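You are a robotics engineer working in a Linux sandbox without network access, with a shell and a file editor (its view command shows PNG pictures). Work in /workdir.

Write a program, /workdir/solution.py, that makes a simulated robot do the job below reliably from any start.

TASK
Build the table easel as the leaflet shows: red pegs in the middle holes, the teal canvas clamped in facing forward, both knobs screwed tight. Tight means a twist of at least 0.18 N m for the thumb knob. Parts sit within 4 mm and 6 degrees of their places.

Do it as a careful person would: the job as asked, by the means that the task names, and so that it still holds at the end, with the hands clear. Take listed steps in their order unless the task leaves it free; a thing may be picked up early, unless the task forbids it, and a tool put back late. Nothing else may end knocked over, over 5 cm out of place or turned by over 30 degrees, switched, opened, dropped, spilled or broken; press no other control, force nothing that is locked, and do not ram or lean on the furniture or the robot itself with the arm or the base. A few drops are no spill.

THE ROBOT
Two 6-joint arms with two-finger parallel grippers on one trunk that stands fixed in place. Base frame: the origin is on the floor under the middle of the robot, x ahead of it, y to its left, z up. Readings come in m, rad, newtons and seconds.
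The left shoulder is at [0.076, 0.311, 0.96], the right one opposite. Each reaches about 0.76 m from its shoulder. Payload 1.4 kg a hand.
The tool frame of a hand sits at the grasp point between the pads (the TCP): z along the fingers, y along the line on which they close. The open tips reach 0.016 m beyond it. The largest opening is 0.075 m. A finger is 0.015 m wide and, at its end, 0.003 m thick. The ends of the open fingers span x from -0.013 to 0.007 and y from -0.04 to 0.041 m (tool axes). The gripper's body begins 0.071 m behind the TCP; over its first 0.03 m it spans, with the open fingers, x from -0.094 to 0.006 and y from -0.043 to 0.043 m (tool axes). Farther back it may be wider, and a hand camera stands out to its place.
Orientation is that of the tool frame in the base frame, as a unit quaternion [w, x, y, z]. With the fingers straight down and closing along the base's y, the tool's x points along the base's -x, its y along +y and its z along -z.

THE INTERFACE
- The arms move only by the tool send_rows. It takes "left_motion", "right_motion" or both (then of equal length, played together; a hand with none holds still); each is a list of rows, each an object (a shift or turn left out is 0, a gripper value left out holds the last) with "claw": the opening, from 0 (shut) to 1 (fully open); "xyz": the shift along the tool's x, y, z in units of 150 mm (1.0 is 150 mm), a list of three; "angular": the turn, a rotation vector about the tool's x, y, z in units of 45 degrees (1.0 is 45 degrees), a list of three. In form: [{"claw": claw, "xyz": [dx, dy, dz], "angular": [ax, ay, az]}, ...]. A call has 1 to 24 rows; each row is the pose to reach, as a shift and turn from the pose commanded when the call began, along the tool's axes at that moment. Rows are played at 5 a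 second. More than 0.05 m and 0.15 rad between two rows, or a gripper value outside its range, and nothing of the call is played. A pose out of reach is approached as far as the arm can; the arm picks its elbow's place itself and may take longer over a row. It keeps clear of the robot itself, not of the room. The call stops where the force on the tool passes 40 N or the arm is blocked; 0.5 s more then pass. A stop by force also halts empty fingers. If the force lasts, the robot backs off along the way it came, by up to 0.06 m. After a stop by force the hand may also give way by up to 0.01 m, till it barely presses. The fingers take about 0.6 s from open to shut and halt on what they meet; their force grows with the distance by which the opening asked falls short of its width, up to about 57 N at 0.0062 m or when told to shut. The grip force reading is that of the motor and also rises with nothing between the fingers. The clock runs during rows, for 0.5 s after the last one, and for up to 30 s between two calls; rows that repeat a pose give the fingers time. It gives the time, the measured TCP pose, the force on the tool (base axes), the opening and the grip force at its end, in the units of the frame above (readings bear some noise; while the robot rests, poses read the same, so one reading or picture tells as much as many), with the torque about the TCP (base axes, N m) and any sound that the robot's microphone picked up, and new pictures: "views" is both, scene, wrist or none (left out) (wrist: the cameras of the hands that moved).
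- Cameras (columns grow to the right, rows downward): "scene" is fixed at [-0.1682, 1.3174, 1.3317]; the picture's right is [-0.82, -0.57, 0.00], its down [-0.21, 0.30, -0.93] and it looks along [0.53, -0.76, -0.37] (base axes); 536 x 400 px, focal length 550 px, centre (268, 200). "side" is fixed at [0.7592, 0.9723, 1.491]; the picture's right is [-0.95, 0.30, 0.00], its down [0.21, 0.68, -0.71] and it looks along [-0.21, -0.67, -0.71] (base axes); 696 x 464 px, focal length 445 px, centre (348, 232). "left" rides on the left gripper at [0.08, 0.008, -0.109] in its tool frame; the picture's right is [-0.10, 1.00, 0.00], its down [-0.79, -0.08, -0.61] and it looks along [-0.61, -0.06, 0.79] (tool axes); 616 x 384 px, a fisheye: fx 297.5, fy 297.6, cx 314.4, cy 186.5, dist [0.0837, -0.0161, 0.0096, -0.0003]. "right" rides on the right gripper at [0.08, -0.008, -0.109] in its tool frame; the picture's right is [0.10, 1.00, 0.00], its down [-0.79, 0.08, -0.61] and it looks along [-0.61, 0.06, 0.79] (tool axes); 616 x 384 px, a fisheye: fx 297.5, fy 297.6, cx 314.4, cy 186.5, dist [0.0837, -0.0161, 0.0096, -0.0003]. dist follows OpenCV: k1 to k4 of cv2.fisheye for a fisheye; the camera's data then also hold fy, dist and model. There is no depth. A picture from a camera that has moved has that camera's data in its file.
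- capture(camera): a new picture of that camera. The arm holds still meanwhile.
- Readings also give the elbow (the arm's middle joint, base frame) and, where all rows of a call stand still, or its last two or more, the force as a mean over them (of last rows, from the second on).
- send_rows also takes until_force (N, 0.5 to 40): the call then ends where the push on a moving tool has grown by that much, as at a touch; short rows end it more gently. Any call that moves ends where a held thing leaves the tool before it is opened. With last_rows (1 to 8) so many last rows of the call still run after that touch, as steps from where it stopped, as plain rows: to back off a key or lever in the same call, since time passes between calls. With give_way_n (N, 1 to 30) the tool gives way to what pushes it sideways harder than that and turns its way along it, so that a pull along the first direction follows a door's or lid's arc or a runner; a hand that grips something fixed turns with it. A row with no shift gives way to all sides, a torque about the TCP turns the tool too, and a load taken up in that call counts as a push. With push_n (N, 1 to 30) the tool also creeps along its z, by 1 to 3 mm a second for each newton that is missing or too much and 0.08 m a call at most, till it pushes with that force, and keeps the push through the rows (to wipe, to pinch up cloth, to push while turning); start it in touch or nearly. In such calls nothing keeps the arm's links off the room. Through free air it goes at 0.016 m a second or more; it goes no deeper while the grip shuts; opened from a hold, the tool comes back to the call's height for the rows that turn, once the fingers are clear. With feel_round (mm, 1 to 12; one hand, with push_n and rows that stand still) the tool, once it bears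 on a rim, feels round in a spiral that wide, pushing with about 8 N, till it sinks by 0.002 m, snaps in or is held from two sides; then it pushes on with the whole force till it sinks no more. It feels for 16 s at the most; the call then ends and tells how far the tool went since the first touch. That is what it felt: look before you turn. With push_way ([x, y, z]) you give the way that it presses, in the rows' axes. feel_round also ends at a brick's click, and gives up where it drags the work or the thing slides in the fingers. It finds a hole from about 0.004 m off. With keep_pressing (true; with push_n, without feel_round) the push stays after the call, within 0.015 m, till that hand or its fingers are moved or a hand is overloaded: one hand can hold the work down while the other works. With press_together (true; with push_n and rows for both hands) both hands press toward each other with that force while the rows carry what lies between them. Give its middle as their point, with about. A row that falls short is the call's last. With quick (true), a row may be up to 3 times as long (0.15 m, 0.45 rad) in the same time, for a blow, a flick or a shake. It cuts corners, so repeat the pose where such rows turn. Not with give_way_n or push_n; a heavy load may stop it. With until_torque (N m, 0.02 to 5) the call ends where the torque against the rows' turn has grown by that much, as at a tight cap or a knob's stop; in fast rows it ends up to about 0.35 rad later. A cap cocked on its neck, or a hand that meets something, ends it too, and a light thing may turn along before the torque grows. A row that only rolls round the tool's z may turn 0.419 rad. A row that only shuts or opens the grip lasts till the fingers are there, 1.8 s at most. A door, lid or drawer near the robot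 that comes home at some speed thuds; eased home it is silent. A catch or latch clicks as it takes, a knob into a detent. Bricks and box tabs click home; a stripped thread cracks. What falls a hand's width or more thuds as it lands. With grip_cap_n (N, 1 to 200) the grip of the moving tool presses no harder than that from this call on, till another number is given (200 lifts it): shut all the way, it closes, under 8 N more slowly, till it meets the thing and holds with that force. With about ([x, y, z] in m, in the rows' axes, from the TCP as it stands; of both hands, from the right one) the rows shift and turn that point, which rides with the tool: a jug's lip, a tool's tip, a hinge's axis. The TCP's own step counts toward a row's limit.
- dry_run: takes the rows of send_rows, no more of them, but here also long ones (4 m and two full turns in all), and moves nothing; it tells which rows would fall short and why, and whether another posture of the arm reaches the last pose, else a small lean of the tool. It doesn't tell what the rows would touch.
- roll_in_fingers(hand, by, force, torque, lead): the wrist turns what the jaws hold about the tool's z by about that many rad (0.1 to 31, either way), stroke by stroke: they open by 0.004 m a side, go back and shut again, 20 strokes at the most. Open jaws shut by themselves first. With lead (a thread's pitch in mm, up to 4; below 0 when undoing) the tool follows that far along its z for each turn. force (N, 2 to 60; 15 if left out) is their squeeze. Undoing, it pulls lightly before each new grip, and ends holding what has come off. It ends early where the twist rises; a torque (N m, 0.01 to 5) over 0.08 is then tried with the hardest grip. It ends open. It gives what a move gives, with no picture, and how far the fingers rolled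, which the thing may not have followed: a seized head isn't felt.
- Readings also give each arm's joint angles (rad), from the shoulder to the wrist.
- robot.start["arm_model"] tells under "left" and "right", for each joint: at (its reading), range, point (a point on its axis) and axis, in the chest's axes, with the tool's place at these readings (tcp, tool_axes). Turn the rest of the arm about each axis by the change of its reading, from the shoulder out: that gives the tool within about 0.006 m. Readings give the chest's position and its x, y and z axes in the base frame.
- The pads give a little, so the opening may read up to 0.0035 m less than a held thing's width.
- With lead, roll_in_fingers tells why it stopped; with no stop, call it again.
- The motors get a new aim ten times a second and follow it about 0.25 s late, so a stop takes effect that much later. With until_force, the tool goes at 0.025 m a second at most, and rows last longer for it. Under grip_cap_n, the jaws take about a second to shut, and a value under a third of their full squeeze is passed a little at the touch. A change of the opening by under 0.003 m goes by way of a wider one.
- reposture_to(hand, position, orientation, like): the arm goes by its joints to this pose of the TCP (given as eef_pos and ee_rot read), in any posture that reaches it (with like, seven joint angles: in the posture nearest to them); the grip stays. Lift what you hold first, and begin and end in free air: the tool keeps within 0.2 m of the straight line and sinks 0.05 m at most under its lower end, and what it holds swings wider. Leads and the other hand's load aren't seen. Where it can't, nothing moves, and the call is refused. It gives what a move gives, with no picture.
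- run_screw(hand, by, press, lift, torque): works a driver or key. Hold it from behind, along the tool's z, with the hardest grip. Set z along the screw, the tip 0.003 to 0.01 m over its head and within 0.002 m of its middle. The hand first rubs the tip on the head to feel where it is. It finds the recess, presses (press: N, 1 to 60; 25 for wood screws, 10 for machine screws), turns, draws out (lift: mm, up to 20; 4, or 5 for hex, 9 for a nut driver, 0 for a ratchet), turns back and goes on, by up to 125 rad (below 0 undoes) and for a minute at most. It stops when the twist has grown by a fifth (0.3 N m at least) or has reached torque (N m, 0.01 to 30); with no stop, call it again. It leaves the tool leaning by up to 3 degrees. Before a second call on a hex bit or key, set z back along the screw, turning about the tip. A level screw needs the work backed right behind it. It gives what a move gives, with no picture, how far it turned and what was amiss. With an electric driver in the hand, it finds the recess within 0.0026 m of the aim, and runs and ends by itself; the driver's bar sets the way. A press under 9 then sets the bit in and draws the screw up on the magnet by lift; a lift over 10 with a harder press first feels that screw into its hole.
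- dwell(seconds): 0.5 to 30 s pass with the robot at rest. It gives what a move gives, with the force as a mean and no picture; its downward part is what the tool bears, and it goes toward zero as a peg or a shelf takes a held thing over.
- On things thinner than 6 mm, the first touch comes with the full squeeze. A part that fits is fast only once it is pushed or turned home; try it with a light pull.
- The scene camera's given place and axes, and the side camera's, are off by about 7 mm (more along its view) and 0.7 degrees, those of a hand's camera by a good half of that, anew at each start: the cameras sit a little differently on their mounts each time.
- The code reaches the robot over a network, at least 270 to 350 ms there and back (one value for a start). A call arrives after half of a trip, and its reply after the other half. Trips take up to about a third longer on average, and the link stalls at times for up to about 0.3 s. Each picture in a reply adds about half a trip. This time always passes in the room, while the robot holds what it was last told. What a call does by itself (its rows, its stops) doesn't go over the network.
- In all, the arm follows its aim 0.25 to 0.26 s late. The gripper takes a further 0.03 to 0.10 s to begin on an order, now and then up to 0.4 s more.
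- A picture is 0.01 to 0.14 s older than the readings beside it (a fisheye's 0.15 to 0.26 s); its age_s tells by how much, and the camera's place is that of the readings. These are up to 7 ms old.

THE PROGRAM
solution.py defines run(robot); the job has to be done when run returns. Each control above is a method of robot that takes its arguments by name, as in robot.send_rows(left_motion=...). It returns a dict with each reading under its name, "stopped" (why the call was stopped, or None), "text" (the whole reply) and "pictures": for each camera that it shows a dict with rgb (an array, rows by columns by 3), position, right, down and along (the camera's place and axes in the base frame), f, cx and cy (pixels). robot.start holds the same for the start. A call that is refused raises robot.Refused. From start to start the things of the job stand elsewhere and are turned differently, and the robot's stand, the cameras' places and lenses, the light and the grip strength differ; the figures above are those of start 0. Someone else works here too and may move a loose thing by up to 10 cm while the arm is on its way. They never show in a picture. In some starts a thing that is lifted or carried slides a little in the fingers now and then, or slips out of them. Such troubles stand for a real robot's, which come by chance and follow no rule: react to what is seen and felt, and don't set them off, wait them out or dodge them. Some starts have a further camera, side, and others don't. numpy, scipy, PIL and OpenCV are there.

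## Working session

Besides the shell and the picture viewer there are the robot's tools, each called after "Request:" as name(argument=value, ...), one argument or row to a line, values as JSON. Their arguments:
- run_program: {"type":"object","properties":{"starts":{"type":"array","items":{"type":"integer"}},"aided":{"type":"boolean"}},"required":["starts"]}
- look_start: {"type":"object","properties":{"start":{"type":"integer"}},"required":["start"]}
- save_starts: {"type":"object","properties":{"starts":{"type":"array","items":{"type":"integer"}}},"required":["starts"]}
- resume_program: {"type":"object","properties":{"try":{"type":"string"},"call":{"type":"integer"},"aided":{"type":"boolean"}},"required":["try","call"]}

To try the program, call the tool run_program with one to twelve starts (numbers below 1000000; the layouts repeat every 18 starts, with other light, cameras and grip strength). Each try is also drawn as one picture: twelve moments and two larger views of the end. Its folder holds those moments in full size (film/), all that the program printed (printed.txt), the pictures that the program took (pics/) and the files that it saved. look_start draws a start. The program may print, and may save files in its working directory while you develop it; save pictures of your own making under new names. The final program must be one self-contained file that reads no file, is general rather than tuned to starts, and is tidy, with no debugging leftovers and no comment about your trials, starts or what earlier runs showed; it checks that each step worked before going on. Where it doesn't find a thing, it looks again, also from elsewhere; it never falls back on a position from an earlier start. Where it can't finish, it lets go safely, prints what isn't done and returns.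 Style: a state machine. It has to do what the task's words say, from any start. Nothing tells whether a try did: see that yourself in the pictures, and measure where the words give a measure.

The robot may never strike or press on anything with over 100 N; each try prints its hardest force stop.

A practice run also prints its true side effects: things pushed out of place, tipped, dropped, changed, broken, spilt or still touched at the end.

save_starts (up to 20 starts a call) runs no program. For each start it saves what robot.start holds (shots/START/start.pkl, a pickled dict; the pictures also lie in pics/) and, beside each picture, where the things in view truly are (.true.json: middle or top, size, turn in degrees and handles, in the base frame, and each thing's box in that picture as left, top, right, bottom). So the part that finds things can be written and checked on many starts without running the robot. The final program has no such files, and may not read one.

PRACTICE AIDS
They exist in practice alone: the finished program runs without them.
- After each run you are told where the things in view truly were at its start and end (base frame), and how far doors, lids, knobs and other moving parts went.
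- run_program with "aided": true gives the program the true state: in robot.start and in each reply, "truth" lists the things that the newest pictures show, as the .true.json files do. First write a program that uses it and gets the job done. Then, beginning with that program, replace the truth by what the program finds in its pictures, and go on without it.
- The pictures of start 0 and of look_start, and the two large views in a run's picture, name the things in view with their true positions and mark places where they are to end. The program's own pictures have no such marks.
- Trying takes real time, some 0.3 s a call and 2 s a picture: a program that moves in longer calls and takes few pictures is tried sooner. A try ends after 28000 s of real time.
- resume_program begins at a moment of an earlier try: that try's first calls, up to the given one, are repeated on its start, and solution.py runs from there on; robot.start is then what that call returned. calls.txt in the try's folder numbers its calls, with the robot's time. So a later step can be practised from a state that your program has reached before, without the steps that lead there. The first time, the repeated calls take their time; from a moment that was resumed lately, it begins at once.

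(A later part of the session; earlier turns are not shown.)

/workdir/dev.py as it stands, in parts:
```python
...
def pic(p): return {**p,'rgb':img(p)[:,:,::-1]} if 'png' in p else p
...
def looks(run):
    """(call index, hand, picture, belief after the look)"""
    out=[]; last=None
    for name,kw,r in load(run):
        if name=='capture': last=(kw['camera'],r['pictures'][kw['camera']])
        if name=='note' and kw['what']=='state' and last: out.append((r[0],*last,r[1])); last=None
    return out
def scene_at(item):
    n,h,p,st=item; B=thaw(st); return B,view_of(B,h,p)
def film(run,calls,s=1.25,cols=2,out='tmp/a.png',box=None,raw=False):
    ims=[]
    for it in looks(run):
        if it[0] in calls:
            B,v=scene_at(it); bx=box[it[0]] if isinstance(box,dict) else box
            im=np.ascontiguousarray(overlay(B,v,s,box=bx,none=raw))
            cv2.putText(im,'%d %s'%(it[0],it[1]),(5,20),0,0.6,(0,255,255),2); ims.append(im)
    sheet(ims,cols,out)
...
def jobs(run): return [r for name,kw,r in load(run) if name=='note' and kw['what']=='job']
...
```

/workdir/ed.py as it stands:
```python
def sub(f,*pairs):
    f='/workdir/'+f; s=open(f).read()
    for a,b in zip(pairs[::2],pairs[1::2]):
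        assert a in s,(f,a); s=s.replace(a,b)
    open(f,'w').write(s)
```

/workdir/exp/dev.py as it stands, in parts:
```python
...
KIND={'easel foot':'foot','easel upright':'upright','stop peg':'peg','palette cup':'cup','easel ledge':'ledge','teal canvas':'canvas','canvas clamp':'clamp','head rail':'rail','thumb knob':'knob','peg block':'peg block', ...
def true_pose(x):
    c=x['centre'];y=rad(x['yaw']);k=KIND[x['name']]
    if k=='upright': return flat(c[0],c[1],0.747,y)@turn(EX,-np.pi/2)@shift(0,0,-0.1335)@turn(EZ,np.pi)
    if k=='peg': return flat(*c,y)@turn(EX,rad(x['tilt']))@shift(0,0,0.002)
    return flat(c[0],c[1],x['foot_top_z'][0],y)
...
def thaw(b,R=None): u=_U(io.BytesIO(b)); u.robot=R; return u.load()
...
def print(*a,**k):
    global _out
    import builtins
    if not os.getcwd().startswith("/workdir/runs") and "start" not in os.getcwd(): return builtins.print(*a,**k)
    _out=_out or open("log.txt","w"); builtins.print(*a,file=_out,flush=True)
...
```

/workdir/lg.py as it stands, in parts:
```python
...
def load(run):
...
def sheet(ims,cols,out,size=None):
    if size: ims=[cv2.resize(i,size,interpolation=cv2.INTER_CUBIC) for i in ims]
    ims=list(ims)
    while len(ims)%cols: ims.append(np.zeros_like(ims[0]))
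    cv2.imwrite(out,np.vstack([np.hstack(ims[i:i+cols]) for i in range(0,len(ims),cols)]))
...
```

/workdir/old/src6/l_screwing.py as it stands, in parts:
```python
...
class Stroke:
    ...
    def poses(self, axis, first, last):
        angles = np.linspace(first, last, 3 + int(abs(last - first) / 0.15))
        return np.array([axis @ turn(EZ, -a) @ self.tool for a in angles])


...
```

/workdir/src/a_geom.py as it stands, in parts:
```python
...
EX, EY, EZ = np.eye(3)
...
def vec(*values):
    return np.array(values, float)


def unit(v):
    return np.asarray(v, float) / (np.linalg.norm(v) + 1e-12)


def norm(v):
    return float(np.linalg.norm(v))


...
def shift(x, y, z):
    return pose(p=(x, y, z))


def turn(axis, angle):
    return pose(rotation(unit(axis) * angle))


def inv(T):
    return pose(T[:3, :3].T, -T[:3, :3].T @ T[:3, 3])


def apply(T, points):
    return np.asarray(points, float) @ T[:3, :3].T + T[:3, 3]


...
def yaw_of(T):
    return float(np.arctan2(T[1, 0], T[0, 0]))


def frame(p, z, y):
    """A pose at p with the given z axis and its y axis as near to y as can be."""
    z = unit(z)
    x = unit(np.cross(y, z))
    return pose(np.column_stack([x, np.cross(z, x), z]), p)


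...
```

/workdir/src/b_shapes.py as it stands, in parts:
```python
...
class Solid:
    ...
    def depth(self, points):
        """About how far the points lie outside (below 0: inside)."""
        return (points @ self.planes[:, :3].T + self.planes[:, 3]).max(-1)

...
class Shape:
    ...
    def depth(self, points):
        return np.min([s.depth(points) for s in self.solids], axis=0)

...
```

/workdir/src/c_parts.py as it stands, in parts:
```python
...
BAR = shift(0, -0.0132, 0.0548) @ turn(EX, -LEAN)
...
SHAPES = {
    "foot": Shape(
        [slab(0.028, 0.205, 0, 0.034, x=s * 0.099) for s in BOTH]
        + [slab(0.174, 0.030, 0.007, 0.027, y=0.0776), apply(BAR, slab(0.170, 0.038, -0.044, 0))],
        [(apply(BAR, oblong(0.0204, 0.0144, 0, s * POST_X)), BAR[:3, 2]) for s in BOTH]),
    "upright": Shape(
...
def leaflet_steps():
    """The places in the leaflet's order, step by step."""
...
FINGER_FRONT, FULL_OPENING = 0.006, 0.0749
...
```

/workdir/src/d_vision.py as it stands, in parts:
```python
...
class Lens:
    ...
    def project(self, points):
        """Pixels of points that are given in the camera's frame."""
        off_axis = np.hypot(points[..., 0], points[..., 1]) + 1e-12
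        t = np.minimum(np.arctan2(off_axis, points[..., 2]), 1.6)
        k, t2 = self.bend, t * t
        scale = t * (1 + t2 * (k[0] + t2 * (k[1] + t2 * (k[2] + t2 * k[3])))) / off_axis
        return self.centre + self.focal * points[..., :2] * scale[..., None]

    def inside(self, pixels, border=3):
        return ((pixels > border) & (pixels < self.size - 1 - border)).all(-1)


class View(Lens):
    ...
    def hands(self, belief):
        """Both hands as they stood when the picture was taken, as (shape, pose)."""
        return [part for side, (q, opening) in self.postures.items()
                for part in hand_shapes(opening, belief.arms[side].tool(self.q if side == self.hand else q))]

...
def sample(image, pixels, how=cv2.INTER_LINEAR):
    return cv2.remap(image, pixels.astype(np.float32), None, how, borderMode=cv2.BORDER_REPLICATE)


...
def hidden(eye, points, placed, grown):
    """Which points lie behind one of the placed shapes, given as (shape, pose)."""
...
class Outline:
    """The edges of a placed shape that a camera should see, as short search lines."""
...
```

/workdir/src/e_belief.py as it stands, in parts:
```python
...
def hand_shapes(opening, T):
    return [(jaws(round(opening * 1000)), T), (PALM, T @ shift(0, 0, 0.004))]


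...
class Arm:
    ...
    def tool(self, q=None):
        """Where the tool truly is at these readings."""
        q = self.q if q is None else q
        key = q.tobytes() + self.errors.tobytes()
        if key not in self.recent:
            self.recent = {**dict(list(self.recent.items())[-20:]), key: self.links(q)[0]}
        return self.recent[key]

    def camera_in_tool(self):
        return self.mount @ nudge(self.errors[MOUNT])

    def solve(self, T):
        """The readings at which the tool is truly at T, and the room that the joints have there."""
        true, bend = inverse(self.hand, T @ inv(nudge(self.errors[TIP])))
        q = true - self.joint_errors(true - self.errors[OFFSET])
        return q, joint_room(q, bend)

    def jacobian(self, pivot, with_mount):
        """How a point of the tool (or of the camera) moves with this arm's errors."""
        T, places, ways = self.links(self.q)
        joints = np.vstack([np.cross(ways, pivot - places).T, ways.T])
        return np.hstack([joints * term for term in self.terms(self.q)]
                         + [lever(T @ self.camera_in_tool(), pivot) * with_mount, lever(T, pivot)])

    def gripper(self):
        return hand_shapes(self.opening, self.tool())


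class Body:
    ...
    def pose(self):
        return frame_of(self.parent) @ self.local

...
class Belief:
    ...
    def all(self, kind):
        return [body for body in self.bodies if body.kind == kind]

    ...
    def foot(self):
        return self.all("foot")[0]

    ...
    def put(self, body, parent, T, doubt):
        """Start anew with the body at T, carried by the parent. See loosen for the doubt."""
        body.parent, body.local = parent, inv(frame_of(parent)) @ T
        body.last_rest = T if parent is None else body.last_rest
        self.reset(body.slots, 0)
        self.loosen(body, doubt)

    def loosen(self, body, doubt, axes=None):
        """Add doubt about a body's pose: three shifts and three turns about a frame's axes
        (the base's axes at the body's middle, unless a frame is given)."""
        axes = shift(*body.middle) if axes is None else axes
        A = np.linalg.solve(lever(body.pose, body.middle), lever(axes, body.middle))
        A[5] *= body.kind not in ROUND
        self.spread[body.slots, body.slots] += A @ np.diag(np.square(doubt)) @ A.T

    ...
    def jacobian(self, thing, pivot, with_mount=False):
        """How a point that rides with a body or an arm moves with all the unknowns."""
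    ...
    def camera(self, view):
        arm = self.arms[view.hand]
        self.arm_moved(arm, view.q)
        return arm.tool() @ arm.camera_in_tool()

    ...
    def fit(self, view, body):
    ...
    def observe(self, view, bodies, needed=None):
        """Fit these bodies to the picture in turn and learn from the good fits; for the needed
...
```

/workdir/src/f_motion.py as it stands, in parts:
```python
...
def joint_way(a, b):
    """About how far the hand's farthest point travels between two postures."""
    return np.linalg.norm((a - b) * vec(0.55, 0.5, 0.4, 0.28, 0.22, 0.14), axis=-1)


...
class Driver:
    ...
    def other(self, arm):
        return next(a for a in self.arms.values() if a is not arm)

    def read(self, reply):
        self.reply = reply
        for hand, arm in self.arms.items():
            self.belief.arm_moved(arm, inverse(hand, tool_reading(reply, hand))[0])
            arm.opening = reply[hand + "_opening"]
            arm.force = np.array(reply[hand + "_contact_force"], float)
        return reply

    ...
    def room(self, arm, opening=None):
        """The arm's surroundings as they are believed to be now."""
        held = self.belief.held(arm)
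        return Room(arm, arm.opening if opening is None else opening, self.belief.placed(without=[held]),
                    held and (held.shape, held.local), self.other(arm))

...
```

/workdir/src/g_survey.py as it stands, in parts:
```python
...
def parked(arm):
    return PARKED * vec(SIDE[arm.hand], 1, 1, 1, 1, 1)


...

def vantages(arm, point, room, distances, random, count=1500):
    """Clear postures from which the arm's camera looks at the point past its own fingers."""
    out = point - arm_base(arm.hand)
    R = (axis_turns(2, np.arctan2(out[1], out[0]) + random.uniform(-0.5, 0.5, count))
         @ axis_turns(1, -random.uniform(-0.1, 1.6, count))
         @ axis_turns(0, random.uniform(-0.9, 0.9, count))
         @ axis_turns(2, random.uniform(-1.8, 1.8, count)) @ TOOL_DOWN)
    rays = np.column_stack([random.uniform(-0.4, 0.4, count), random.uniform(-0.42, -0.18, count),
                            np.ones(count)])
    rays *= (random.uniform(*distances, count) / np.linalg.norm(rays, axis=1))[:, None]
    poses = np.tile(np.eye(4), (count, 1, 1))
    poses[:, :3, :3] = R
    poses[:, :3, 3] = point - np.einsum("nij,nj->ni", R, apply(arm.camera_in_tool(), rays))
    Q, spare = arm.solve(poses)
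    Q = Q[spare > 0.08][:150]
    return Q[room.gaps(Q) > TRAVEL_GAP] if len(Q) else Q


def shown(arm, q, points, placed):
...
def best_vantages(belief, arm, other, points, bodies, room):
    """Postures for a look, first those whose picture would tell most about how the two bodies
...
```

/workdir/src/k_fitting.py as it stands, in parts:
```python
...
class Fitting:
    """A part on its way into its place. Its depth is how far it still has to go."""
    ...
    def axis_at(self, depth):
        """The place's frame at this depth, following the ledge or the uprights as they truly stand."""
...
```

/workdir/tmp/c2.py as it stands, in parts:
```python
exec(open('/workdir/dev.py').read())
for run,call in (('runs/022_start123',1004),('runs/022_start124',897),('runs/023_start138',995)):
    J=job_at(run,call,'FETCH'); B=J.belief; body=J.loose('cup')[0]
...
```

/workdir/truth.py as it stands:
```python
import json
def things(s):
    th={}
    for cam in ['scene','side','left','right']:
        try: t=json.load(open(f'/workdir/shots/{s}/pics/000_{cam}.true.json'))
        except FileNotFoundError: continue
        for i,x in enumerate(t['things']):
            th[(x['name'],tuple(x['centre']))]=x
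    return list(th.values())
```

```bash
cd /workdir && export OMP_NUM_THREADS=1 OPENBLAS_NUM_THREADS=1; cat > tmp/c3.py <<'E'
exec(open('/workdir/dev.py').read())
run,lo,hi=sys.argv[1],int(sys.argv[2]),int(sys.argv[3]); n=0; last=None
PL=sum(leaflet_steps(),[])
for name,kw,r in load(run):
    if name in('note','start') or not isinstance(r,dict): continue
    n+=1
    if not lo<=n<=hi: continue
    tr_=r.get('truth',[]); F=[x for x in tr_ if KIND[x['name']]=='foot']
    if not F: continue
    F=F[0]; T=true_pose(F); s='foot %s %d t%d'%(F['centre'],F['yaw'],F['tilt'])
    for k in ('ledge','peg'):
        for x in tr_:
            if KIND[x['name']]==k:
                c=apply(inv(T),x['centre']); P=min((p for p in PL if p.kind==k),key=lambda p:norm(apply(p.local,SHAPES[k].middle)-c)); d=(apply(inv(P.local),c)-SHAPES[k].middle)*1e3
                s+=' | %s %s t%d'%(k[0],np.round(d[2 if k=='peg' else slice(None)],0),x['tilt'])
    if s!=last: print(n,name[:4],s,(r.get('stopped') or '')[:30])
    last=s
E
PYTHONPATH=$PYTHONPATH:/workdir python3 tmp/c3.py runs/023_start138 825 1000 | head -90; grep "stroke\|turned" runs/023_start138/log.txt | cut -c1-40 | awk '{printf "%s %s %s; ",$2,$3,$5}'
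```

```text
825 capt foot [0.447, 0.139, 0.769] -121 t0 | l [  -1.0   -1.0   -1.0] t8 | p 1.0 t82 | p 3.0 t83 
833 send foot [0.447, 0.139, 0.769] -121 t0 | l [   0.0   -1.0   -1.0] t8 | p 1.0 t82 | p 3.0 t83 
834 send foot [0.447, 0.139, 0.769] -121 t0 | l [  -1.0   -1.0   -1.0] t8 | p 2.0 t83 | p 4.0 t83 
836 send foot [0.447, 0.139, 0.769] -121 t0 | l [   0.0   -1.0   -1.0] t8 | p 2.0 t82 | p 4.0 t83 
842 send foot [0.447, 0.139, 0.769] -121 t0 | l [  -1.0   -1.0   -1.0] t8 | p 2.0 t83 | p 4.0 t83 
844 send foot [0.447, 0.139, 0.769] -121 t0 | l [   0.0   -1.0   -1.0] t8 | p 1.0 t82 | p 4.0 t83 
847 send foot [0.447, 0.139, 0.769] -121 t0 | l [   0.0   -1.0   -1.0] t8 | p 2.0 t82 | p 4.0 t83 
848 send foot [0.447, 0.139, 0.769] -121 t0 | l [  -1.0   -1.0   -1.0] t8 | p 2.0 t83 | p 4.0 t83 
850 send foot [0.447, 0.139, 0.769] -121 t0 | l [   0.0   -1.0   -1.0] t8 | p 1.0 t82 | p 4.0 t83 
855 send foot [0.447, 0.139, 0.769] -121 t0 | l [  -1.0   -1.0   -1.0] t8 | p 2.0 t83 | p 4.0 t83 
857 send foot [0.447, 0.139, 0.769] -121 t0 | l [   0.0   -1.0   -1.0] t8 | p 1.0 t82 | p 4.0 t83 
861 send foot [0.447, 0.139, 0.769] -121 t0 | l [   0.0   -1.0   -1.0] t8 | p 2.0 t82 | p 4.0 t83 
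862 send foot [0.447, 0.139, 0.769] -121 t0 | l [  -1.0   -1.0   -1.0] t8 | p 2.0 t83 | p 4.0 t83 
864 send foot [0.447, 0.139, 0.769] -121 t0 | l [   0.0   -1.0   -1.0] t8 | p 1.0 t82 | p 4.0 t83 
868 send foot [0.447, 0.139, 0.769] -121 t0 | l [  -1.0   -1.0   -1.0] t8 | p 2.0 t82 | p 4.0 t83 
869 send foot [0.447, 0.139, 0.769] -121 t0 | l [  -1.0   -1.0   -1.0] t8 | p 2.0 t83 | p 4.0 t83 
871 send foot [0.447, 0.139, 0.769] -121 t0 | l [   0.0   -1.0   -1.0] t8 | p 1.0 t82 | p 4.0 t83 
877 send foot [0.447, 0.139, 0.769] -121 t0 | l [  -1.0   -1.0   -1.0] t8 | p 2.0 t83 | p 4.0 t83 
879 send foot [0.447, 0.139, 0.769] -121 t0 | l [   0.0   -1.0   -1.0] t8 | p 1.0 t82 | p 4.0 t83 
884 send foot [0.447, 0.139, 0.769] -121 t0 | l [  -1.0   -1.0   -1.0] t8 | p 2.0 t82 | p 4.0 t83 
885 send foot [0.447, 0.139, 0.769] -121 t0 | l [  -1.0   -1.0   -1.0] t8 | p 2.0 t83 | p 4.0 t83 
887 send foot [0.447, 0.139, 0.769] -121 t0 | l [   0.0   -1.0   -1.0] t8 | p 1.0 t82 | p 4.0 t83 
891 send foot [0.447, 0.139, 0.769] -121 t0 | l [  -1.0   -1.0   -1.0] t8 | p 2.0 t83 | p 4.0 t83 
892 send foot [0.447, 0.139, 0.769] -121 t0 | l [   0.0   -1.0   -1.0] t8 | p 2.0 t83 | p 4.0 t83 
893 send foot [0.447, 0.139, 0.769] -121 t0 | l [   0.0   -1.0   -1.0] t8 | p 2.0 t82 | p 4.0 t83 
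899 send foot [0.447, 0.139, 0.769] -121 t0 | l [  -1.0   -1.0   -1.0] t8 | p 2.0 t82 | p 4.0 t83 
900 send foot [0.447, 0.139, 0.769] -121 t0 | l [  -1.0   -1.0   -1.0] t8 | p 2.0 t83 | p 4.0 t83 
902 send foot [0.447, 0.139, 0.769] -121 t0 | l [   0.0   -1.0   -1.0] t8 | p 2.0 t82 | p 4.0 t83 
907 send foot [0.447, 0.139, 0.769] -121 t0 | l [  -1.0   -1.0   -1.0] t8 | p 2.0 t83 | p 4.0 t83 
910 send foot [0.447, 0.139, 0.769] -121 t0 | l [   0.0   -1.0   -1.0] t8 | p 2.0 t82 | p 4.0 t83 
913 send foot [0.447, 0.139, 0.769] -121 t0 | l [  -1.0   -1.0   -1.0] t8 | p 2.0 t83 | p 4.0 t83 
916 send foot [0.447, 0.139, 0.769] -121 t0 | l [  -1.0   -1.0   -1.0] t8 | p 2.0 t82 | p 4.0 t83 
920 send foot [0.447, 0.139, 0.769] -121 t0 | l [   0.0   -1.0   -1.0] t8 | p 2.0 t82 | p 4.0 t83 
921 send foot [0.447, 0.139, 0.769] -121 t0 | l [  -1.0   -1.0   -1.0] t8 | p 2.0 t83 | p 4.0 t83 
923 send foot [0.447, 0.139, 0.769] -121 t0 | l [   0.0   -1.0   -1.0] t8 | p 1.0 t82 | p 4.0 t83 
927 send foot [0.447, 0.139, 0.769] -121 t0 | l [   0.0   -1.0   -1.0] t8 | p 2.0 t82 | p 4.0 t83 
928 send foot [0.447, 0.139, 0.769] -121 t0 | l [  -1.0   -1.0   -1.0] t8 | p 2.0 t83 | p 4.0 t83 
929 send foot [0.447, 0.139, 0.769] -121 t0 | l [   0.0   -1.0   -1.0] t8 | p 2.0 t82 | p 4.0 t83 
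933 send foot [0.447, 0.139, 0.769] -121 t0 | l [  -1.0   -1.0   -1.0] t8 | p 2.0 t83 | p 4.0 t83 
934 send foot [0.447, 0.139, 0.769] -121 t0 | l [  -1.0   -1.0   -1.0] t8 | p 2.0 t83 | p 5.0 t84 
935 send foot [0.447, 0.139, 0.769] -121 t0 | l [  -1.0   -1.0   -1.0] t8 | p 2.0 t83 | p 5.0 t83 
936 send foot [0.447, 0.139, 0.769] -121 t0 | l [   0.0   -1.0   -1.0] t8 | p 2.0 t82 | p 4.0 t83 
942 send foot [0.447, 0.139, 0.769] -121 t0 | l [  -1.0   -1.0   -1.0] t8 | p 2.0 t83 | p 5.0 t84 
944 send foot [0.447, 0.139, 0.769] -121 t0 | l [   0.0   -1.0   -1.0] t8 | p 2.0 t82 | p 5.0 t83 
947 send foot [0.447, 0.139, 0.769] -121 t0 | l [  -1.0   -1.0   -1.0] t8 | p 2.0 t82 | p 5.0 t83 
948 send foot [0.447, 0.139, 0.769] -121 t0 | l [  -1.0   -1.0   -1.0] t8 | p 2.0 t83 | p 5.0 t84 
950 send foot [0.447, 0.139, 0.769] -121 t0 | l [  -1.0   -1.0   -1.0] t8 | p 2.0 t82 | p 5.0 t84 
955 send foot [0.447, 0.139, 0.769] -121 t0 | l [  -1.0   -1.0   -1.0] t8 | p 2.0 t83 | p 5.0 t84 
958 send foot [0.447, 0.139, 0.769] -121 t0 | l [  -1.0   -1.0   -1.0] t8 | p 2.0 t82 | p 5.0 t84 
962 send foot [0.447, 0.139, 0.769] -121 t0 | l [  -1.0   -1.0   -1.0] t8 | p 2.0 t83 | p 5.0 t84 
963 send foot [0.447, 0.139, 0.769] -121 t0 | l [  -1.0   -1.0   -1.0] t8 | p 2.0 t83 | p 6.0 t84 
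965 send foot [0.447, 0.139, 0.769] -121 t0 | l [  -1.0   -1.0   -1.0] t8 | p 2.0 t82 | p 5.0 t84 
968 send foot [0.447, 0.139, 0.769] -121 t0 | l [  -1.0   -1.0   -1.0] t8 | p 2.0 t83 | p 6.0 t84 
971 send foot [0.447, 0.139, 0.769] -121 t0 | l [   0.0   -1.0   -1.0] t8 | p 2.0 t82 | p 6.0 t84 
974 send foot [0.447, 0.139, 0.769] -121 t0 | l [  -1.0   -1.0   -1.0] t8 | p 2.0 t83 | p 6.0 t84 
977 send foot [0.447, 0.139, 0.769] -121 t0 | l [   0.0   -1.0   -1.0] t8 | p 2.0 t82 | p 6.0 t84 
981 send foot [0.447, 0.139, 0.769] -121 t0 | l [  -1.0   -1.0   -1.0] t8 | p 2.0 t83 | p 6.0 t84 
982 send foot [0.447, 0.139, 0.769] -121 t0 | l [   0.0   -0.0   -2.0] t8 | p 2.0 t82 | p 6.0 t84 stopped in row 21 (left hand):
984 send foot [0.447, 0.139, 0.769] -121 t0 | l [   0.0   -0.0   -2.0] t8 | p 2.0 t83 | p 7.0 t84 
985 send foot [0.447, 0.139, 0.769] -121 t0 | l [   0.0   -0.0   -2.0] t8 | p 2.0 t83 | p 7.0 t85 
990 send foot [0.447, 0.139, 0.769] -121 t0 | l [   0.0   -1.0   -1.0] t8 | p 2.0 t83 | p 7.0 t85 stopped in row 3 (left hand): 
992 send foot [0.447, 0.139, 0.769] -121 t0 | l [   0.0   -0.0   -2.0] t8 | p 2.0 t83 | p 7.0 t85 
left [ 300.0; 90 False 6.1; 90 False 5.8; 90 False 5.6; 90 False 5.3; 90 False 5.1; 90 False 4.8; 90 False 4.6; 90 False 4.3; 90 False 4.1; 90 False 3.9; 90 False 3.6; 90 False 3.4; 90 False 3.2; 90 False 2.9; 90 False 2.7; 90 False 2.5; 90 False 2.2; 90 False 2.0; 90 False 1.6; 90 False 1.4; 90 False 1.1; 90 False 0.9; 90 False 0.7; 28 True 0.4; 3 True 0.4; left [ 318.0; 96 False 6.3; 96 False 6.0; 96 False 5.8; 96 False 5.4; 96 False 5.1; 96 False 4.8; 96 False 4.5; 96 False 4.3; 96 False 4.0; 96 False 3.8; 96 False 3.5; 96 False 3.2; 96 False 2.9; 96 False 2.7; 96 False 2.4; 96 False 2.1; 96 False 1.8; 96 False 1.6; 96 False 1.3; 96 False 1.1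; 96 False 0.8; 93 True 0.6; 3 True 0.5; 
```

```bash
cd /workdir && export OMP_NUM_THREADS=1 OPENBLAS_NUM_THREADS=1; cat > tmp/c4.py <<'E'
exec(open('/workdir/dev.py').read())
def has_ledge(b): return isinstance(b.parent,Body)
ims=[]
import copy
C_=[]
for run in ['runs/023_start%d'%s for s in (132,133,134,135,139,141)]:
    for it in looks(run):
        if it[0]<600: continue
        B=thaw(it[3]); a=B.arms[it[1]]; C=a.tool()@a.camera_in_tool()
        if B.all('ledge')[0].parent is not B.foot: continue
        for b in B.all('peg'):
            P=apply(b.pose,vec(0,0,-0.018)); c=apply(inv(C),P)
            if c[2]<0.02 or not a.lens.inside(a.lens.project(c),15) or hidden(C[:3,3],P[None],[(o.shape,o.pose) for o in B.bodies if o is not b]+a.gripper(),0.0)[0]: continue
            d=unit(apply(inv(B.foot.pose@BAR),C[:3,3])-apply(inv(B.foot.pose@BAR),P))
            C_.append((norm(c),d,run,it,B.bodies.index(b)))
C_.sort(key=lambda x:x[0]*(0.6+x[1][2])); ch=[]
for c in C_:
    if all(norm(c[1]-o[1])>0.15 or c[2]!=o[2] for o in ch): ch.append(c)
px=250; size=0.06
for dist,d,run,it,k in ch[:12]:
    B,v=scene_at(it); b=B.bodies[k]; C=B.camera(v); eye=C[:3,3]; P=apply(b.pose,vec(0,0,-0.014))
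    F=frame(eye,P-eye,-EZ); u=(np.arange(px)-px/2+.5)/px*size
    G=np.dstack([*np.meshgrid(u,u),np.full((px,px),dist)])
    im=sample(np.array(pic(it[2])['rgb'],np.float32),v.project(apply(inv(C)@F,G)),cv2.INTER_LANCZOS4); im=np.ascontiguousarray((255*(im[:,:,::-1]/255).clip(0,1)**0.7).astype(np.uint8))
    B.loosen(b,(0,0,0.003,0,0,0),b.pose); f=B.fit(v,b)
    cv2.putText(im,'%s %d d%.0f %s'%(run[-3:],it[0],dist*1e3,np.round(d,1)),(3,12),0,0.35,(0,255,255)); cv2.putText(im,'q %.2f lines %.0f'%(f.quality,f.lines),(3,26),0,0.35,(0,255,255)); ims.append(im)
sheet(ims,4,'tmp/a.png')
E
PYTHONPATH=$PYTHONPATH:/workdir python3 tmp/c4.py; sed -n 95,222p src/d_vision.py
```

```text
def sample(image, pixels, how=cv2.INTER_LINEAR):
    return cv2.remap(image, pixels.astype(np.float32), None, how, borderMode=cv2.BORDER_REPLICATE)


def camera_pose(picture):
    u, _, vt = np.linalg.svd(np.column_stack([picture[k] for k in ("right", "down", "along")]))
    return pose(u @ vt, picture["position"])


def hidden(eye, points, placed, grown):
    """Which points lie behind one of the placed shapes, given as (shape, pose)."""
    result = np.zeros(len(points), bool)
    rays = points - eye
    lengths = (rays ** 2).sum(1)
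    for shape, T in placed:
        toward = apply(T, shape.middle) - eye
        nearest = np.clip(rays @ toward / lengths, 0, 1)[:, None] * rays - toward
        near = np.flatnonzero(((nearest ** 2).sum(1) < (shape.radius + grown) ** 2) & ~result)
        if len(near):
            back = inv(T)
            result[near] = shape.hides(apply(back, eye), apply(back, points[near]), grown)
    return result


# ---------------------------------------------------------------- fitting a shape to a picture's edges

class Outline:
    """The edges of a placed shape that a camera should see, as short search lines."""

    def __init__(self, view, camera, shape, T, pivot, others, alike):
        to_camera, eye = inv(camera) @ T, camera[:3, 3]
        k, points, outward, contour = shape.edges_seen_from(apply(inv(T), eye))
        seen = apply(to_camera, points)
        pixels = view.project(seen)
        run = (view.project(seen + 1e-5 * shape.tangents[k] @ to_camera[:3, :3].T) - pixels) / 1e-5
        length = np.linalg.norm(run, axis=1) * shape.spacing[k]
        spacing = np.clip(length.sum() / 260, 2.0, 7.0)
        use = np.flatnonzero(shape.lots[k] < length / spacing)
        use = use[~shape.hides(apply(inv(T), eye), shape.points[k[use]], -0.0003)]
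        self.whole = len(use)
        use = use[view.inside(pixels[use]) & (seen[use, 2] > 0.015)]
        use = use[~hidden(eye, apply(T, points[use]), others, 0.0015)]
        k, seen, self.pixels, run = k[use], seen[use], pixels[use], run[use]
        points, outward = apply(T, points[use]), outward[use] @ T[:3, :3].T
        normals = run[:, ::-1] * vec(-1, 1) / (np.linalg.norm(run, axis=1, keepdims=True) + 1e-9)
        slope = np.stack([((view.project(seen + 1e-5 * e) - self.pixels) * normals).sum(1)
                          for e in camera[:3, :3]], 1) / 1e-5
        sign = np.where((slope * outward).sum(1) < 0, -1.0, 1.0)[:, None]
        self.normals, slope = normals * sign, slope * sign
        self.jacobian = np.hstack([slope, np.cross(points - pivot, slope)])
        beyond = eye + 6 * (points + 0.002 * outward - eye)
        self.contour, self.rim = contour[use], shape.rim[k]
        self.free = self.contour & ~hidden(eye, beyond, alike + [(shape, T)], 0.0)
        self.weight = np.where(self.free | self.rim, 1.0, 0.4) * np.minimum(spacing / 4, 1)
        self.scale = np.median(np.linalg.norm(slope, axis=1)) if len(use) else 1.0

    def search(self, view, reach, colours):
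        inner = np.where(self.contour | self.rim, 1.0, 0.6)
        self.offsets, self.scores = view.edge_peaks(self.pixels, self.normals, reach, colours,
                                                    inner, self.free * 1.0)

    def agreement(self, motions, blur):
        """For each motion, line and edge found there, how well the moved line meets that edge."""
        misses = (motions @ self.jacobian.T)[..., None] - self.offsets
        return self.scores * np.exp(-0.5 * np.minimum((misses / blur) ** 2, 30))

    def best_motion(self, start, spread, blurs, random):
        """The likeliest small motion of the shape and its precision; the shape is expected at
        the motion start, with this covariance."""
        prior = np.linalg.inv(spread)

        def worth(motions, blur):
            fit = np.log(0.1 + self.agreement(motions, blur).sum(2)) @ self.weight
            return 0.5 * fit - 0.5 * (((motions - start) @ prior) * (motions - start)).sum(1)

        motions = np.zeros((1, 6))
        if blurs[0] > 1.5:
            draws = random.standard_normal((500, 6)) * random.uniform(0.3, 1.5, (500, 1))
            motions = np.vstack([motions, start + draws @ np.linalg.cholesky(spread).T])
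            motions = motions[np.argsort(-worth(motions, blurs[0]))[:10]]
        J = self.jacobian
        for blur in blurs:
            share = self.agreement(motions, blur)
            share *= self.weight[:, None] / (0.1 + share.sum(2, keepdims=True)) / blur ** 2
            precision = (J.T * share.sum(2)[:, None]) @ J
            pull = (share * self.offsets).sum(2) @ J + prior @ start
            motions = np.linalg.solve(precision + prior, pull[..., None])[..., 0]
        best = np.argmax(worth(motions, blurs[-1]))
        return motions[best], precision[best]


GOOD_FIT, FAIR_FIT, NO_FIT = 0.62, 0.47, 0.27


class Fit:
    """A shape's pose fitted to one picture. motion is how far it went from the expected pose
    (a shift of the pivot and a turn); quality is the share of its outline that was found."""

    def __init__(self, view, camera, shape, T, colours, spread, others, alike, random):
        self.pivot = pivot = apply(T, shape.middle)
        self.motion, self.precision = np.zeros(6), np.zeros((6, 6))
        self.quality = self.evidence = self.lines = self.share = 0.0
        doubt = None
        for _ in range(4):
            step = shift(*(pivot + self.motion[:3])) @ pose(rotation(self.motion[3:])) @ shift(*-pivot)
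            outline = Outline(view, camera, shape, step @ T, pivot + self.motion[:3], others, alike)
            if len(outline.pixels) < 8:
                self.quality = self.evidence = self.lines = self.share = 0.0
                return
            J = outline.jacobian
            if doubt is None:
                doubt = np.percentile(np.sqrt(((J @ spread) * J).sum(1)), 80)
            finest = max(0.7, 0.0002 * outline.scale)
            outline.search(view, int(np.clip(2.5 * doubt + 2.5, 3, 45)), colours)
            blurs = np.geomspace(np.clip(doubt / 2.5, 1.5 * finest, 7), finest, 6)
            motion, self.precision = outline.best_motion(-self.motion, spread, blurs, random)
            self.motion = self.motion + motion
            found = np.minimum(2 * outline.agreement(motion[None], 1.3 * finest)[0].max(1), 1)
            firm = outline.weight * np.where(outline.free | outline.rim, 1.0, 0.4)
            self.quality, self.evidence = found @ firm / firm.sum(), found @ firm
            self.lines, self.share = firm.sum(), len(found) / outline.whole
            doubt = np.percentile(np.abs(J @ motion), 90) / 6
            if doubt < 0.25:
                return

    @property
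    def good(self):
        return self.quality > GOOD_FIT and self.evidence > 6
```

View /workdir/tmp/a.png

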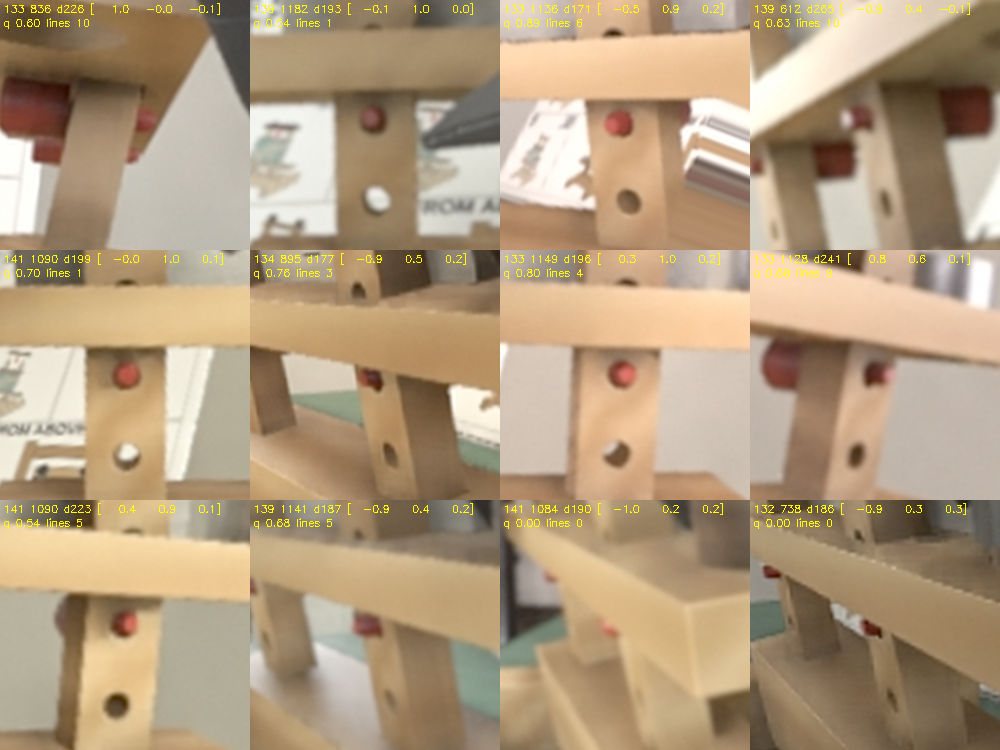

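```bash
cd /workdir && export OMP_NUM_THREADS=1 OPENBLAS_NUM_THREADS=1; grep -n "ON_EASEL" src/*.py | head -3; cat > tmp/p2.py <<'E'
exec(open('/workdir/dev.py').read())
for run in sorted(glob.glob('runs/023_*')):
    J=thaw(jobs(run)[-1][2]); B=J.belief
    if sum(p.done for p in J.places)<10: continue
    out=[]
    for a in B.arms.values(): a.q=parked(a); a.opening=FULL_OPENING
    for place in J.places[2:4]:
        peg=place.body; F=Fitting(J.hands,peg,place); B.loosen(peg,(0.0003,0.0003,0.004,0.02,0.02,0),peg.pose)
        for arm in B.arms.values():
            t=time.time(); other=J.hands.other(arm); room=J.hands.room(arm,FULL_OPENING)
            Q=best_vantages(B,arm,other,[peg.middle],[F.uprights[0],peg],room)
            if not Q: out.append('none'); continue
            q=Q[0]; T=arm.tool(q); C=T@arm.camera_in_tool()
            o=Outline(arm.lens,C,peg.shape,peg.pose,peg.middle,[(b.shape,b.pose) for b in B.bodies if b is not peg]+hand_shapes(arm.opening,T),[])
            d=apply(inv(B.foot.pose@place.local),C[:3,3]); Jz=o.jacobian[:,:3]@peg.pose[:3,2]
            out.append('%s n%2d L%2.0f s%4.1f'%(arm.hand[0],len(Q),o.weight.sum(),1e3/np.sqrt((Jz**2*o.weight*0.3).sum()+1e4)))
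    print(run[-3:],np.round(B.foot.pose[:2,3],2),'%4.0f'%np.degrees(yaw_of(B.foot.pose)),' | '.join(out),'%.1fs'%(time.time()-t))
E
PYTHONPATH=$PYTHONPATH:/workdir python3 tmp/p2.py
```

```text
src/ga_finding.py:7:ON_EASEL = vec(0.002, 0.002, 0.003, 0.02, 0.02, 0.015)
src/ga_finding.py:137:        evidence, lines = support(belief, views, place.kind, T, ON_EASEL)
src/ga_finding.py:168:        belief.put(body, belief.foot, T, ON_EASEL)
131 [   0.5    0.1]  -56 l n24 L 2 s 2.2 | r n27 L 8 s 0.9 | l n17 L 8 s 1.0 | r n30 L 7 s 1.1 0.5s
132 [   0.5    0.4]   80 l n28 L 3 s 1.6 | r n30 L12 s 0.7 | l n22 L 5 s 1.1 | r n12 L 8 s 1.3 0.3s
133 [   0.5    0.2]  121 l n15 L 7 s 1.2 | r n30 L 5 s 0.8 | l n28 L 3 s 1.1 | r n30 L 4 s 1.1 0.8s
134 [   0.4    0.5]   95 l n16 L 3 s 1.6 | r n30 L10 s 0.8 | l n13 L 3 s 1.5 | r n 2 L 8 s 1.2 0.1s
135 [   0.5    0.2]   37 l n29 L12 s 0.7 | r n30 L11 s 0.7 | l n21 L 7 s 1.3 | r n27 L 9 s 0.9 0.8s
136 [   0.4    0.0]  -90 l n17 L 0 s10.0 | r n12 L 2 s 2.3 | l n11 L 5 s 1.7 | r n19 L 9 s 1.0 0.4s
138 [   0.5    0.1] -122 l n30 L11 s 1.0 | r n 9 L11 s 0.8 | l n20 L 5 s 1.7 | r n30 L 8 s 1.0 0.5s
139 [   0.5    0.3]  110 l n15 L 4 s 1.5 | r n30 L 4 s 1.2 | l n28 L 9 s 0.9 | r n30 L 8 s 1.0 0.7s
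140 [   0.4    0.2]  -88 l n26 L 9 s 0.8 | r n11 L 7 s 1.2 | l n24 L 6 s 2.0 | r n30 L 9 s 0.8 0.4s
141 [   0.5    0.2]  120 l n20 L 4 s 1.5 | r n30 L11 s 0.8 | l n29 L 9 s 0.8 | r n23 L 7 s 1.4 0.5s
```

```bash
cd /workdir && export OMP_NUM_THREADS=1 OPENBLAS_NUM_THREADS=1; cat src/b_shapes.py | sed -n 1,152p | grep -n "def \|class " ; sed -n '/def hides/,/^    def /p' src/b_shapes.py | head -50; cat ed.py
```

```text
8:class Solid:
11:    def __init__(self, corners):
27:    def depth(self, points):
31:    def hides(self, eye, points, grown):
50:def box(x0, x1, y0, y1, z0, z1):
54:def slab(width, depth, z0, z1, x=0.0, y=0.0):
58:def circle(radius, z, x=0.0, y=0.0, sides=20):
64:def turned(*profile):
69:def oblong(width, depth, z, x=0.0, y=0.0):
74:class Shape:
78:    def __init__(self, solids, rims=(), crease=rad(25), plain_above=-1.0):
109:    def depth(self, points):
112:    def gap(self, points, most):
120:    def hides(self, eye, points, grown=0.0):
126:    def edges_seen_from(self, eye):
139:def shape_gap(moving, poses, still, T, most):
    def hides(self, eye, points, grown):
        """Which points this solid, grown by so much, hides from the eye."""
        rays = points - eye
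        length = np.linalg.norm(rays, axis=1)
        toward = self.middle - eye
        along = np.clip(rays @ toward / length, 0, length)
        near = np.flatnonzero(toward @ toward - 2 * along * (rays @ toward / length) + along ** 2
                              < (self.radius + 2 * abs(grown)) ** 2)
        hidden = np.zeros(len(points), bool)
        if len(near):
            start = self.planes[:, :3] @ eye + self.planes[:, 3] - grown
            slope = rays[near] @ self.planes[:, :3].T
            slope[np.abs(slope) < 1e-12] = 1e-12
            t = -start / slope
            enter = np.where(slope < 0, t, 0.0).max(1)
            hidden[near] = enter < np.minimum(np.where(slope > 0, t, 1.0).min(1), 1.0)
        return hidden


def box(x0, x1, y0, y1, z0, z1):
    return np.array([(x, y, z) for x in (x0, x1) for y in (y0, y1) for z in (z0, z1)], float)


def slab(width, depth, z0, z1, x=0.0, y=0.0):
    return box(x - width / 2, x + width / 2, y - depth / 2, y + depth / 2, z0, z1)


def circle(radius, z, x=0.0, y=0.0, sides=20):
    a = np.arange(sides) * 2 * np.pi / sides
    radius = radius * 2 / (1 + np.cos(np.pi / sides))
    return np.column_stack([x + radius * np.cos(a), y + radius * np.sin(a), np.full(sides, z)])


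def turned(*profile):
    """A solid of revolution about z from (radius, z) pairs."""
    return np.vstack([circle(r, z) for r, z in profile])


def oblong(width, depth, z, x=0.0, y=0.0):
    return np.array([(x + a * width / 2, y + b * depth / 2, z)
                     for a, b in ((-1, -1), (1, -1), (1, 1), (-1, 1))])


class Shape:
    """Convex solids, plus the rims of holes as (outline, normal of the face that they lie in).
    Edges below the level plain_above do not show in pictures."""

    def __init__(self, solids, rims=(), crease=rad(25), plain_above=-1.0):
    def hides(self, eye, points, grown=0.0):
        hidden = np.zeros(len(points), bool)
def sub(f,*pairs):
    f='/workdir/'+f; s=open(f).read()
    for a,b in zip(pairs[::2],pairs[1::2]):
        assert a in s,(f,a); s=s.replace(a,b)
    open(f,'w').write(s)
```

```bash
cd /workdir && export OMP_NUM_THREADS=1 OPENBLAS_NUM_THREADS=1; cat > tmp/ed1.py <<'E'
from ed import sub
sub('src/g_survey.py',
'''def vantages(arm, point, room, distances, random, count=1500):
    """Clear postures from which the arm's camera looks at the point past its own fingers."""''',
'''def vantages(arm, point, room, distances, random, count=4000):
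    """Clear postures from which the arm's camera looks at the point past its own fingers; first
    those from which nothing hides it."""''',
'''    Q, spare = arm.solve(poses)
    Q = Q[spare > 0.08][:150]
''',
'''    Q, spare = arm.solve(poses)
    Q, eyes = Q[spare > 0.08], poses[spare > 0.08, :3] @ arm.camera_in_tool()[:, 3]
    screens = [(shape, T) for shape, T in room.obstacles if shape.depth(apply(inv(T), point)) > 0.002]
    Q = Q[np.argsort(hidden(point, eyes, screens, 0.0), kind="stable")[:150]]
''')
E
PYTHONPATH=$PYTHONPATH:/workdir python3 tmp/ed1.py; sed -n 27,30p src/b_shapes.py; sed -n 109,119p src/b_shapes.py; sed -i 's/best_vantages(B,arm,other,\[peg.middle\]/best_vantages(B,arm,other,[apply(peg.pose,vec(0,-0.003,0.012))]/' tmp/p2.py;  PYTHONPATH=$PYTHONPATH:/workdir python3 tmp/p2.py
```

```text
    def depth(self, points):
        """About how far the points lie outside (below 0: inside)."""
        return (points @ self.planes[:, :3].T + self.planes[:, 3]).max(-1)

    def depth(self, points):
        return np.min([s.depth(points) for s in self.solids], axis=0)

    def gap(self, points, most):
        """How far the points lie outside the shape, up to most."""
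        gaps = np.full(points.shape[:-1], most)
        near = (np.abs(points - self.middle) < self.half + most).all(-1)
        if near.any():
            gaps[near] = np.minimum(self.depth(points[near]), most)
        return gaps

131 [   0.5    0.1]  -56 l n12 L12 s 0.7 | r n25 L 9 s 0.7 | l n14 L 8 s 0.8 | r n30 L 8 s 1.1 0.8s
132 [   0.5    0.4]   80 l n21 L10 s 0.8 | r n30 L12 s 0.6 | l n 1 L 5 s 1.8 | r n17 L 8 s 1.1 0.5s
133 [   0.5    0.2]  121 l n 4 L 9 s 0.9 | r n21 L10 s 0.8 | l n26 L11 s 0.7 | r n17 L 8 s 1.3 0.6s
134 [   0.4    0.5]   95 l n11 L11 s 0.7 | r n30 L12 s 0.7 | l n11 L10 s 0.8 | r n 9 L 9 s 0.9 0.3s
135 [   0.5    0.2]   37 l n15 L14 s 0.6 | r n30 L10 s 0.7 | l n14 L 9 s 0.9 | r n29 L10 s 0.7 0.9s
136 [   0.4    0.0]  -90 l n 6 L 9 s 0.8 | r n 4 L 7 s 1.0 | l n 5 L 7 s 1.2 | r n 9 L10 s 0.7 0.4s
138 [   0.5    0.1] -122 l n30 L10 s 1.2 | r n 5 L 8 s 1.0 | l n23 L 9 s 0.9 | r n10 L12 s 0.7 0.5s
139 [   0.5    0.3]  110 l n 5 L 9 s 1.0 | r n21 L12 s 0.7 | l n19 L12 s 0.7 | r n17 L 9 s 0.9 0.7s
140 [   0.4    0.2]  -88 l n 9 L 8 s 0.9 | r n 8 L 8 s 0.9 | l n10 L 7 s 1.2 | r n11 L 8 s 0.8 0.5s
141 [   0.5    0.2]  120 l n 6 L 9 s 0.8 | r n24 L12 s 0.7 | l n24 L10 s 0.7 | r n14 L 9 s 0.8 0.7s
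```

```bash
cd /workdir && export OMP_NUM_THREADS=1 OPENBLAS_NUM_THREADS=1; sed -i 's/kind="stable")\[:150\]\]/kind="stable")[:250]]/' src/g_survey.py; cat > tmp/p3.py <<'E'
exec(open('/workdir/dev.py').read())
PL=sum(leaflet_steps(),[]); errs=[]
for run in sorted(glob.glob('runs/023_*'))+['runs/022_start124']:
    n=0; TR={}
    for name,kw,r in load(run):
        if name in('note','start') or not isinstance(r,dict): continue
        n+=1; t=r.get('truth',[]); F=[x for x in t if KIND[x['name']]=='foot']
        for x in t:
            if F and KIND[x['name']]=='peg':
                c=apply(inv(true_pose(F[0])),x['centre'])
                for i in (2,3):
                    d=(apply(inv(PL[i].local),c)-SHAPES['peg'].middle)*1e3
                    if norm(d)<20: TR.setdefault(i,[]).append((n,d[2]))
    out=[]; lastq={}
    for it in looks(run):
        B=thaw(it[3])
        if not B.all('ledge') or B.all('ledge')[0].parent is not B.foot: continue
        a=B.arms[it[1]]; C=a.tool()@a.camera_in_tool()
        if it[1] in lastq and joint_way(lastq[it[1]],a.q)<0.02: continue
        for b in B.all('peg'):
            i=2 if b.local[0,3]<0 else 3
            P=apply(b.pose,vec(0,-0.003,0.012)); c=apply(inv(C),P)
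            if c[2]<0.02 or norm(c)>0.3 or not a.lens.inside(a.lens.project(c),15) or hidden(C[:3,3],P[None],[(o.shape,o.pose) for o in B.bodies if o is not b]+a.gripper(),0.0)[0]: continue
            lastq[it[1]]=a.q
            B2,v=scene_at(it); b2=B2.bodies[B.bodies.index(b)]
            F=Fitting.__new__(Fitting); F.belief=B2; F.body=b2; F.place=PL[i]; F.foot=B2.foot; F.spin=np.eye(4); F.uprights=sorted(B2.all('upright'),key=lambda u:abs(u.local[0,3]-PL[i].local[0,3]))
            B2.put(b2,B2.foot,F.axis_at(0)@shift(0,0,-0.007)@turn(EX,0.07)@shift(0,0,0.011),np.zeros(6)); B2.loosen(b2,(0.0005,0.0005,0.004,0.02,0.02,0),b2.pose)
            f=B2.observe(v,[b2],b2)[b2]
            if f.lines<7: continue
            tr_=np.array(TR[i]); t=tr_[np.argsort(np.abs(tr_[:,0]-it[0]))[:6],1].mean()
            s=np.sqrt(B2.spread[b2.slots,b2.slots][2,2])*1e3
            out.append('%d q%.2f/%.0f %.1f(%.1f) s%.1f;'%(it[0],f.quality,f.lines,F.depth()*1e3,t,s))
            if s<3: errs.append(F.depth()*1e3-t)
    print(run[-3:],' '.join(out[:5]+out[5:][-5:]))
errs=np.array(errs); print(len(errs),errs.mean(),errs.std(),np.percentile(errs,[2,10,50,90,98]))
E
PYTHONPATH=$PYTHONPATH:/workdir python3 tmp/p3.py
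```

```text
130 
131 460 q0.74/8 0.9(0.7) s1.2; 462 q0.82/7 1.5(0.7) s1.2; 473 q0.68/8 1.6(0.8) s1.2;
132 
133 534 q0.48/10 0.0(0.9) s3.3; 542 q0.82/7 3.8(0.9) s2.4; 834 q0.97/12 1.0(0.9) s0.6; 836 q0.64/12 0.6(0.9) s0.6; 840 q0.89/12 1.1(0.9) s0.6; 1128 q0.65/7 0.3(0.3) s1.0; 1136 q0.83/7 -0.7(0.9) s1.0;
134 
135 951 q0.67/10 1.4(2.2) s2.4;
136 293 q0.91/8 1.0(0.7) s0.8; 793 q0.78/8 0.9(1.4) s1.0; 821 q0.78/7 0.9(1.2) s1.3; 846 q0.83/10 1.6(0.6) s0.6;
137 
138 321 q0.79/9 1.5(0.2) s0.7; 339 q0.67/9 0.1(0.8) s0.7; 352 q0.87/10 0.3(0.2) s0.8; 383 q0.70/8 1.1(0.2) s1.3; 393 q0.53/8 1.2(-0.0) s1.3; 424 q0.51/8 1.2(0.8) s1.3; 1012 q0.82/10 4.7(7.3) s1.0; 1025 q0.86/8 7.3(7.7) s0.8; 1046 q0.88/9 0.5(1.7) s2.4; 1072 q0.85/8 0.2(0.8) s1.0;
139 570 q0.66/9 1.3(1.0) s0.7; 609 q0.68/10 -0.7(0.6) s1.1; 621 q0.69/7 0.8(0.6) s0.9;
140 866 q0.82/8 1.7(0.1) s1.3; 885 q0.87/7 0.9(0.4) s1.2; 897 q0.93/8 0.8(0.6) s0.8; 1075 q0.94/7 3.6(1.6) s2.4;
141 397 q0.73/11 0.3(-0.0) s0.6; 413 q0.52/12 0.4(1.0) s0.6;
124 933 q0.82/8 4.3(3.9) s1.5; 973 q0.11/11 4.0(12.4) s4.0; 1020 q0.02/10 4.0(13.2) s4.0; 1081 q0.02/8 4.0(14.1) s4.0; 1104 q0.12/8 4.0(14.1) s4.0; 1146 q0.01/8 4.0(14.9) s4.0;
35 0.16203135575069458 1.026077059293262 [  -1.9   -1.0    0.2    1.3    2.2]
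```

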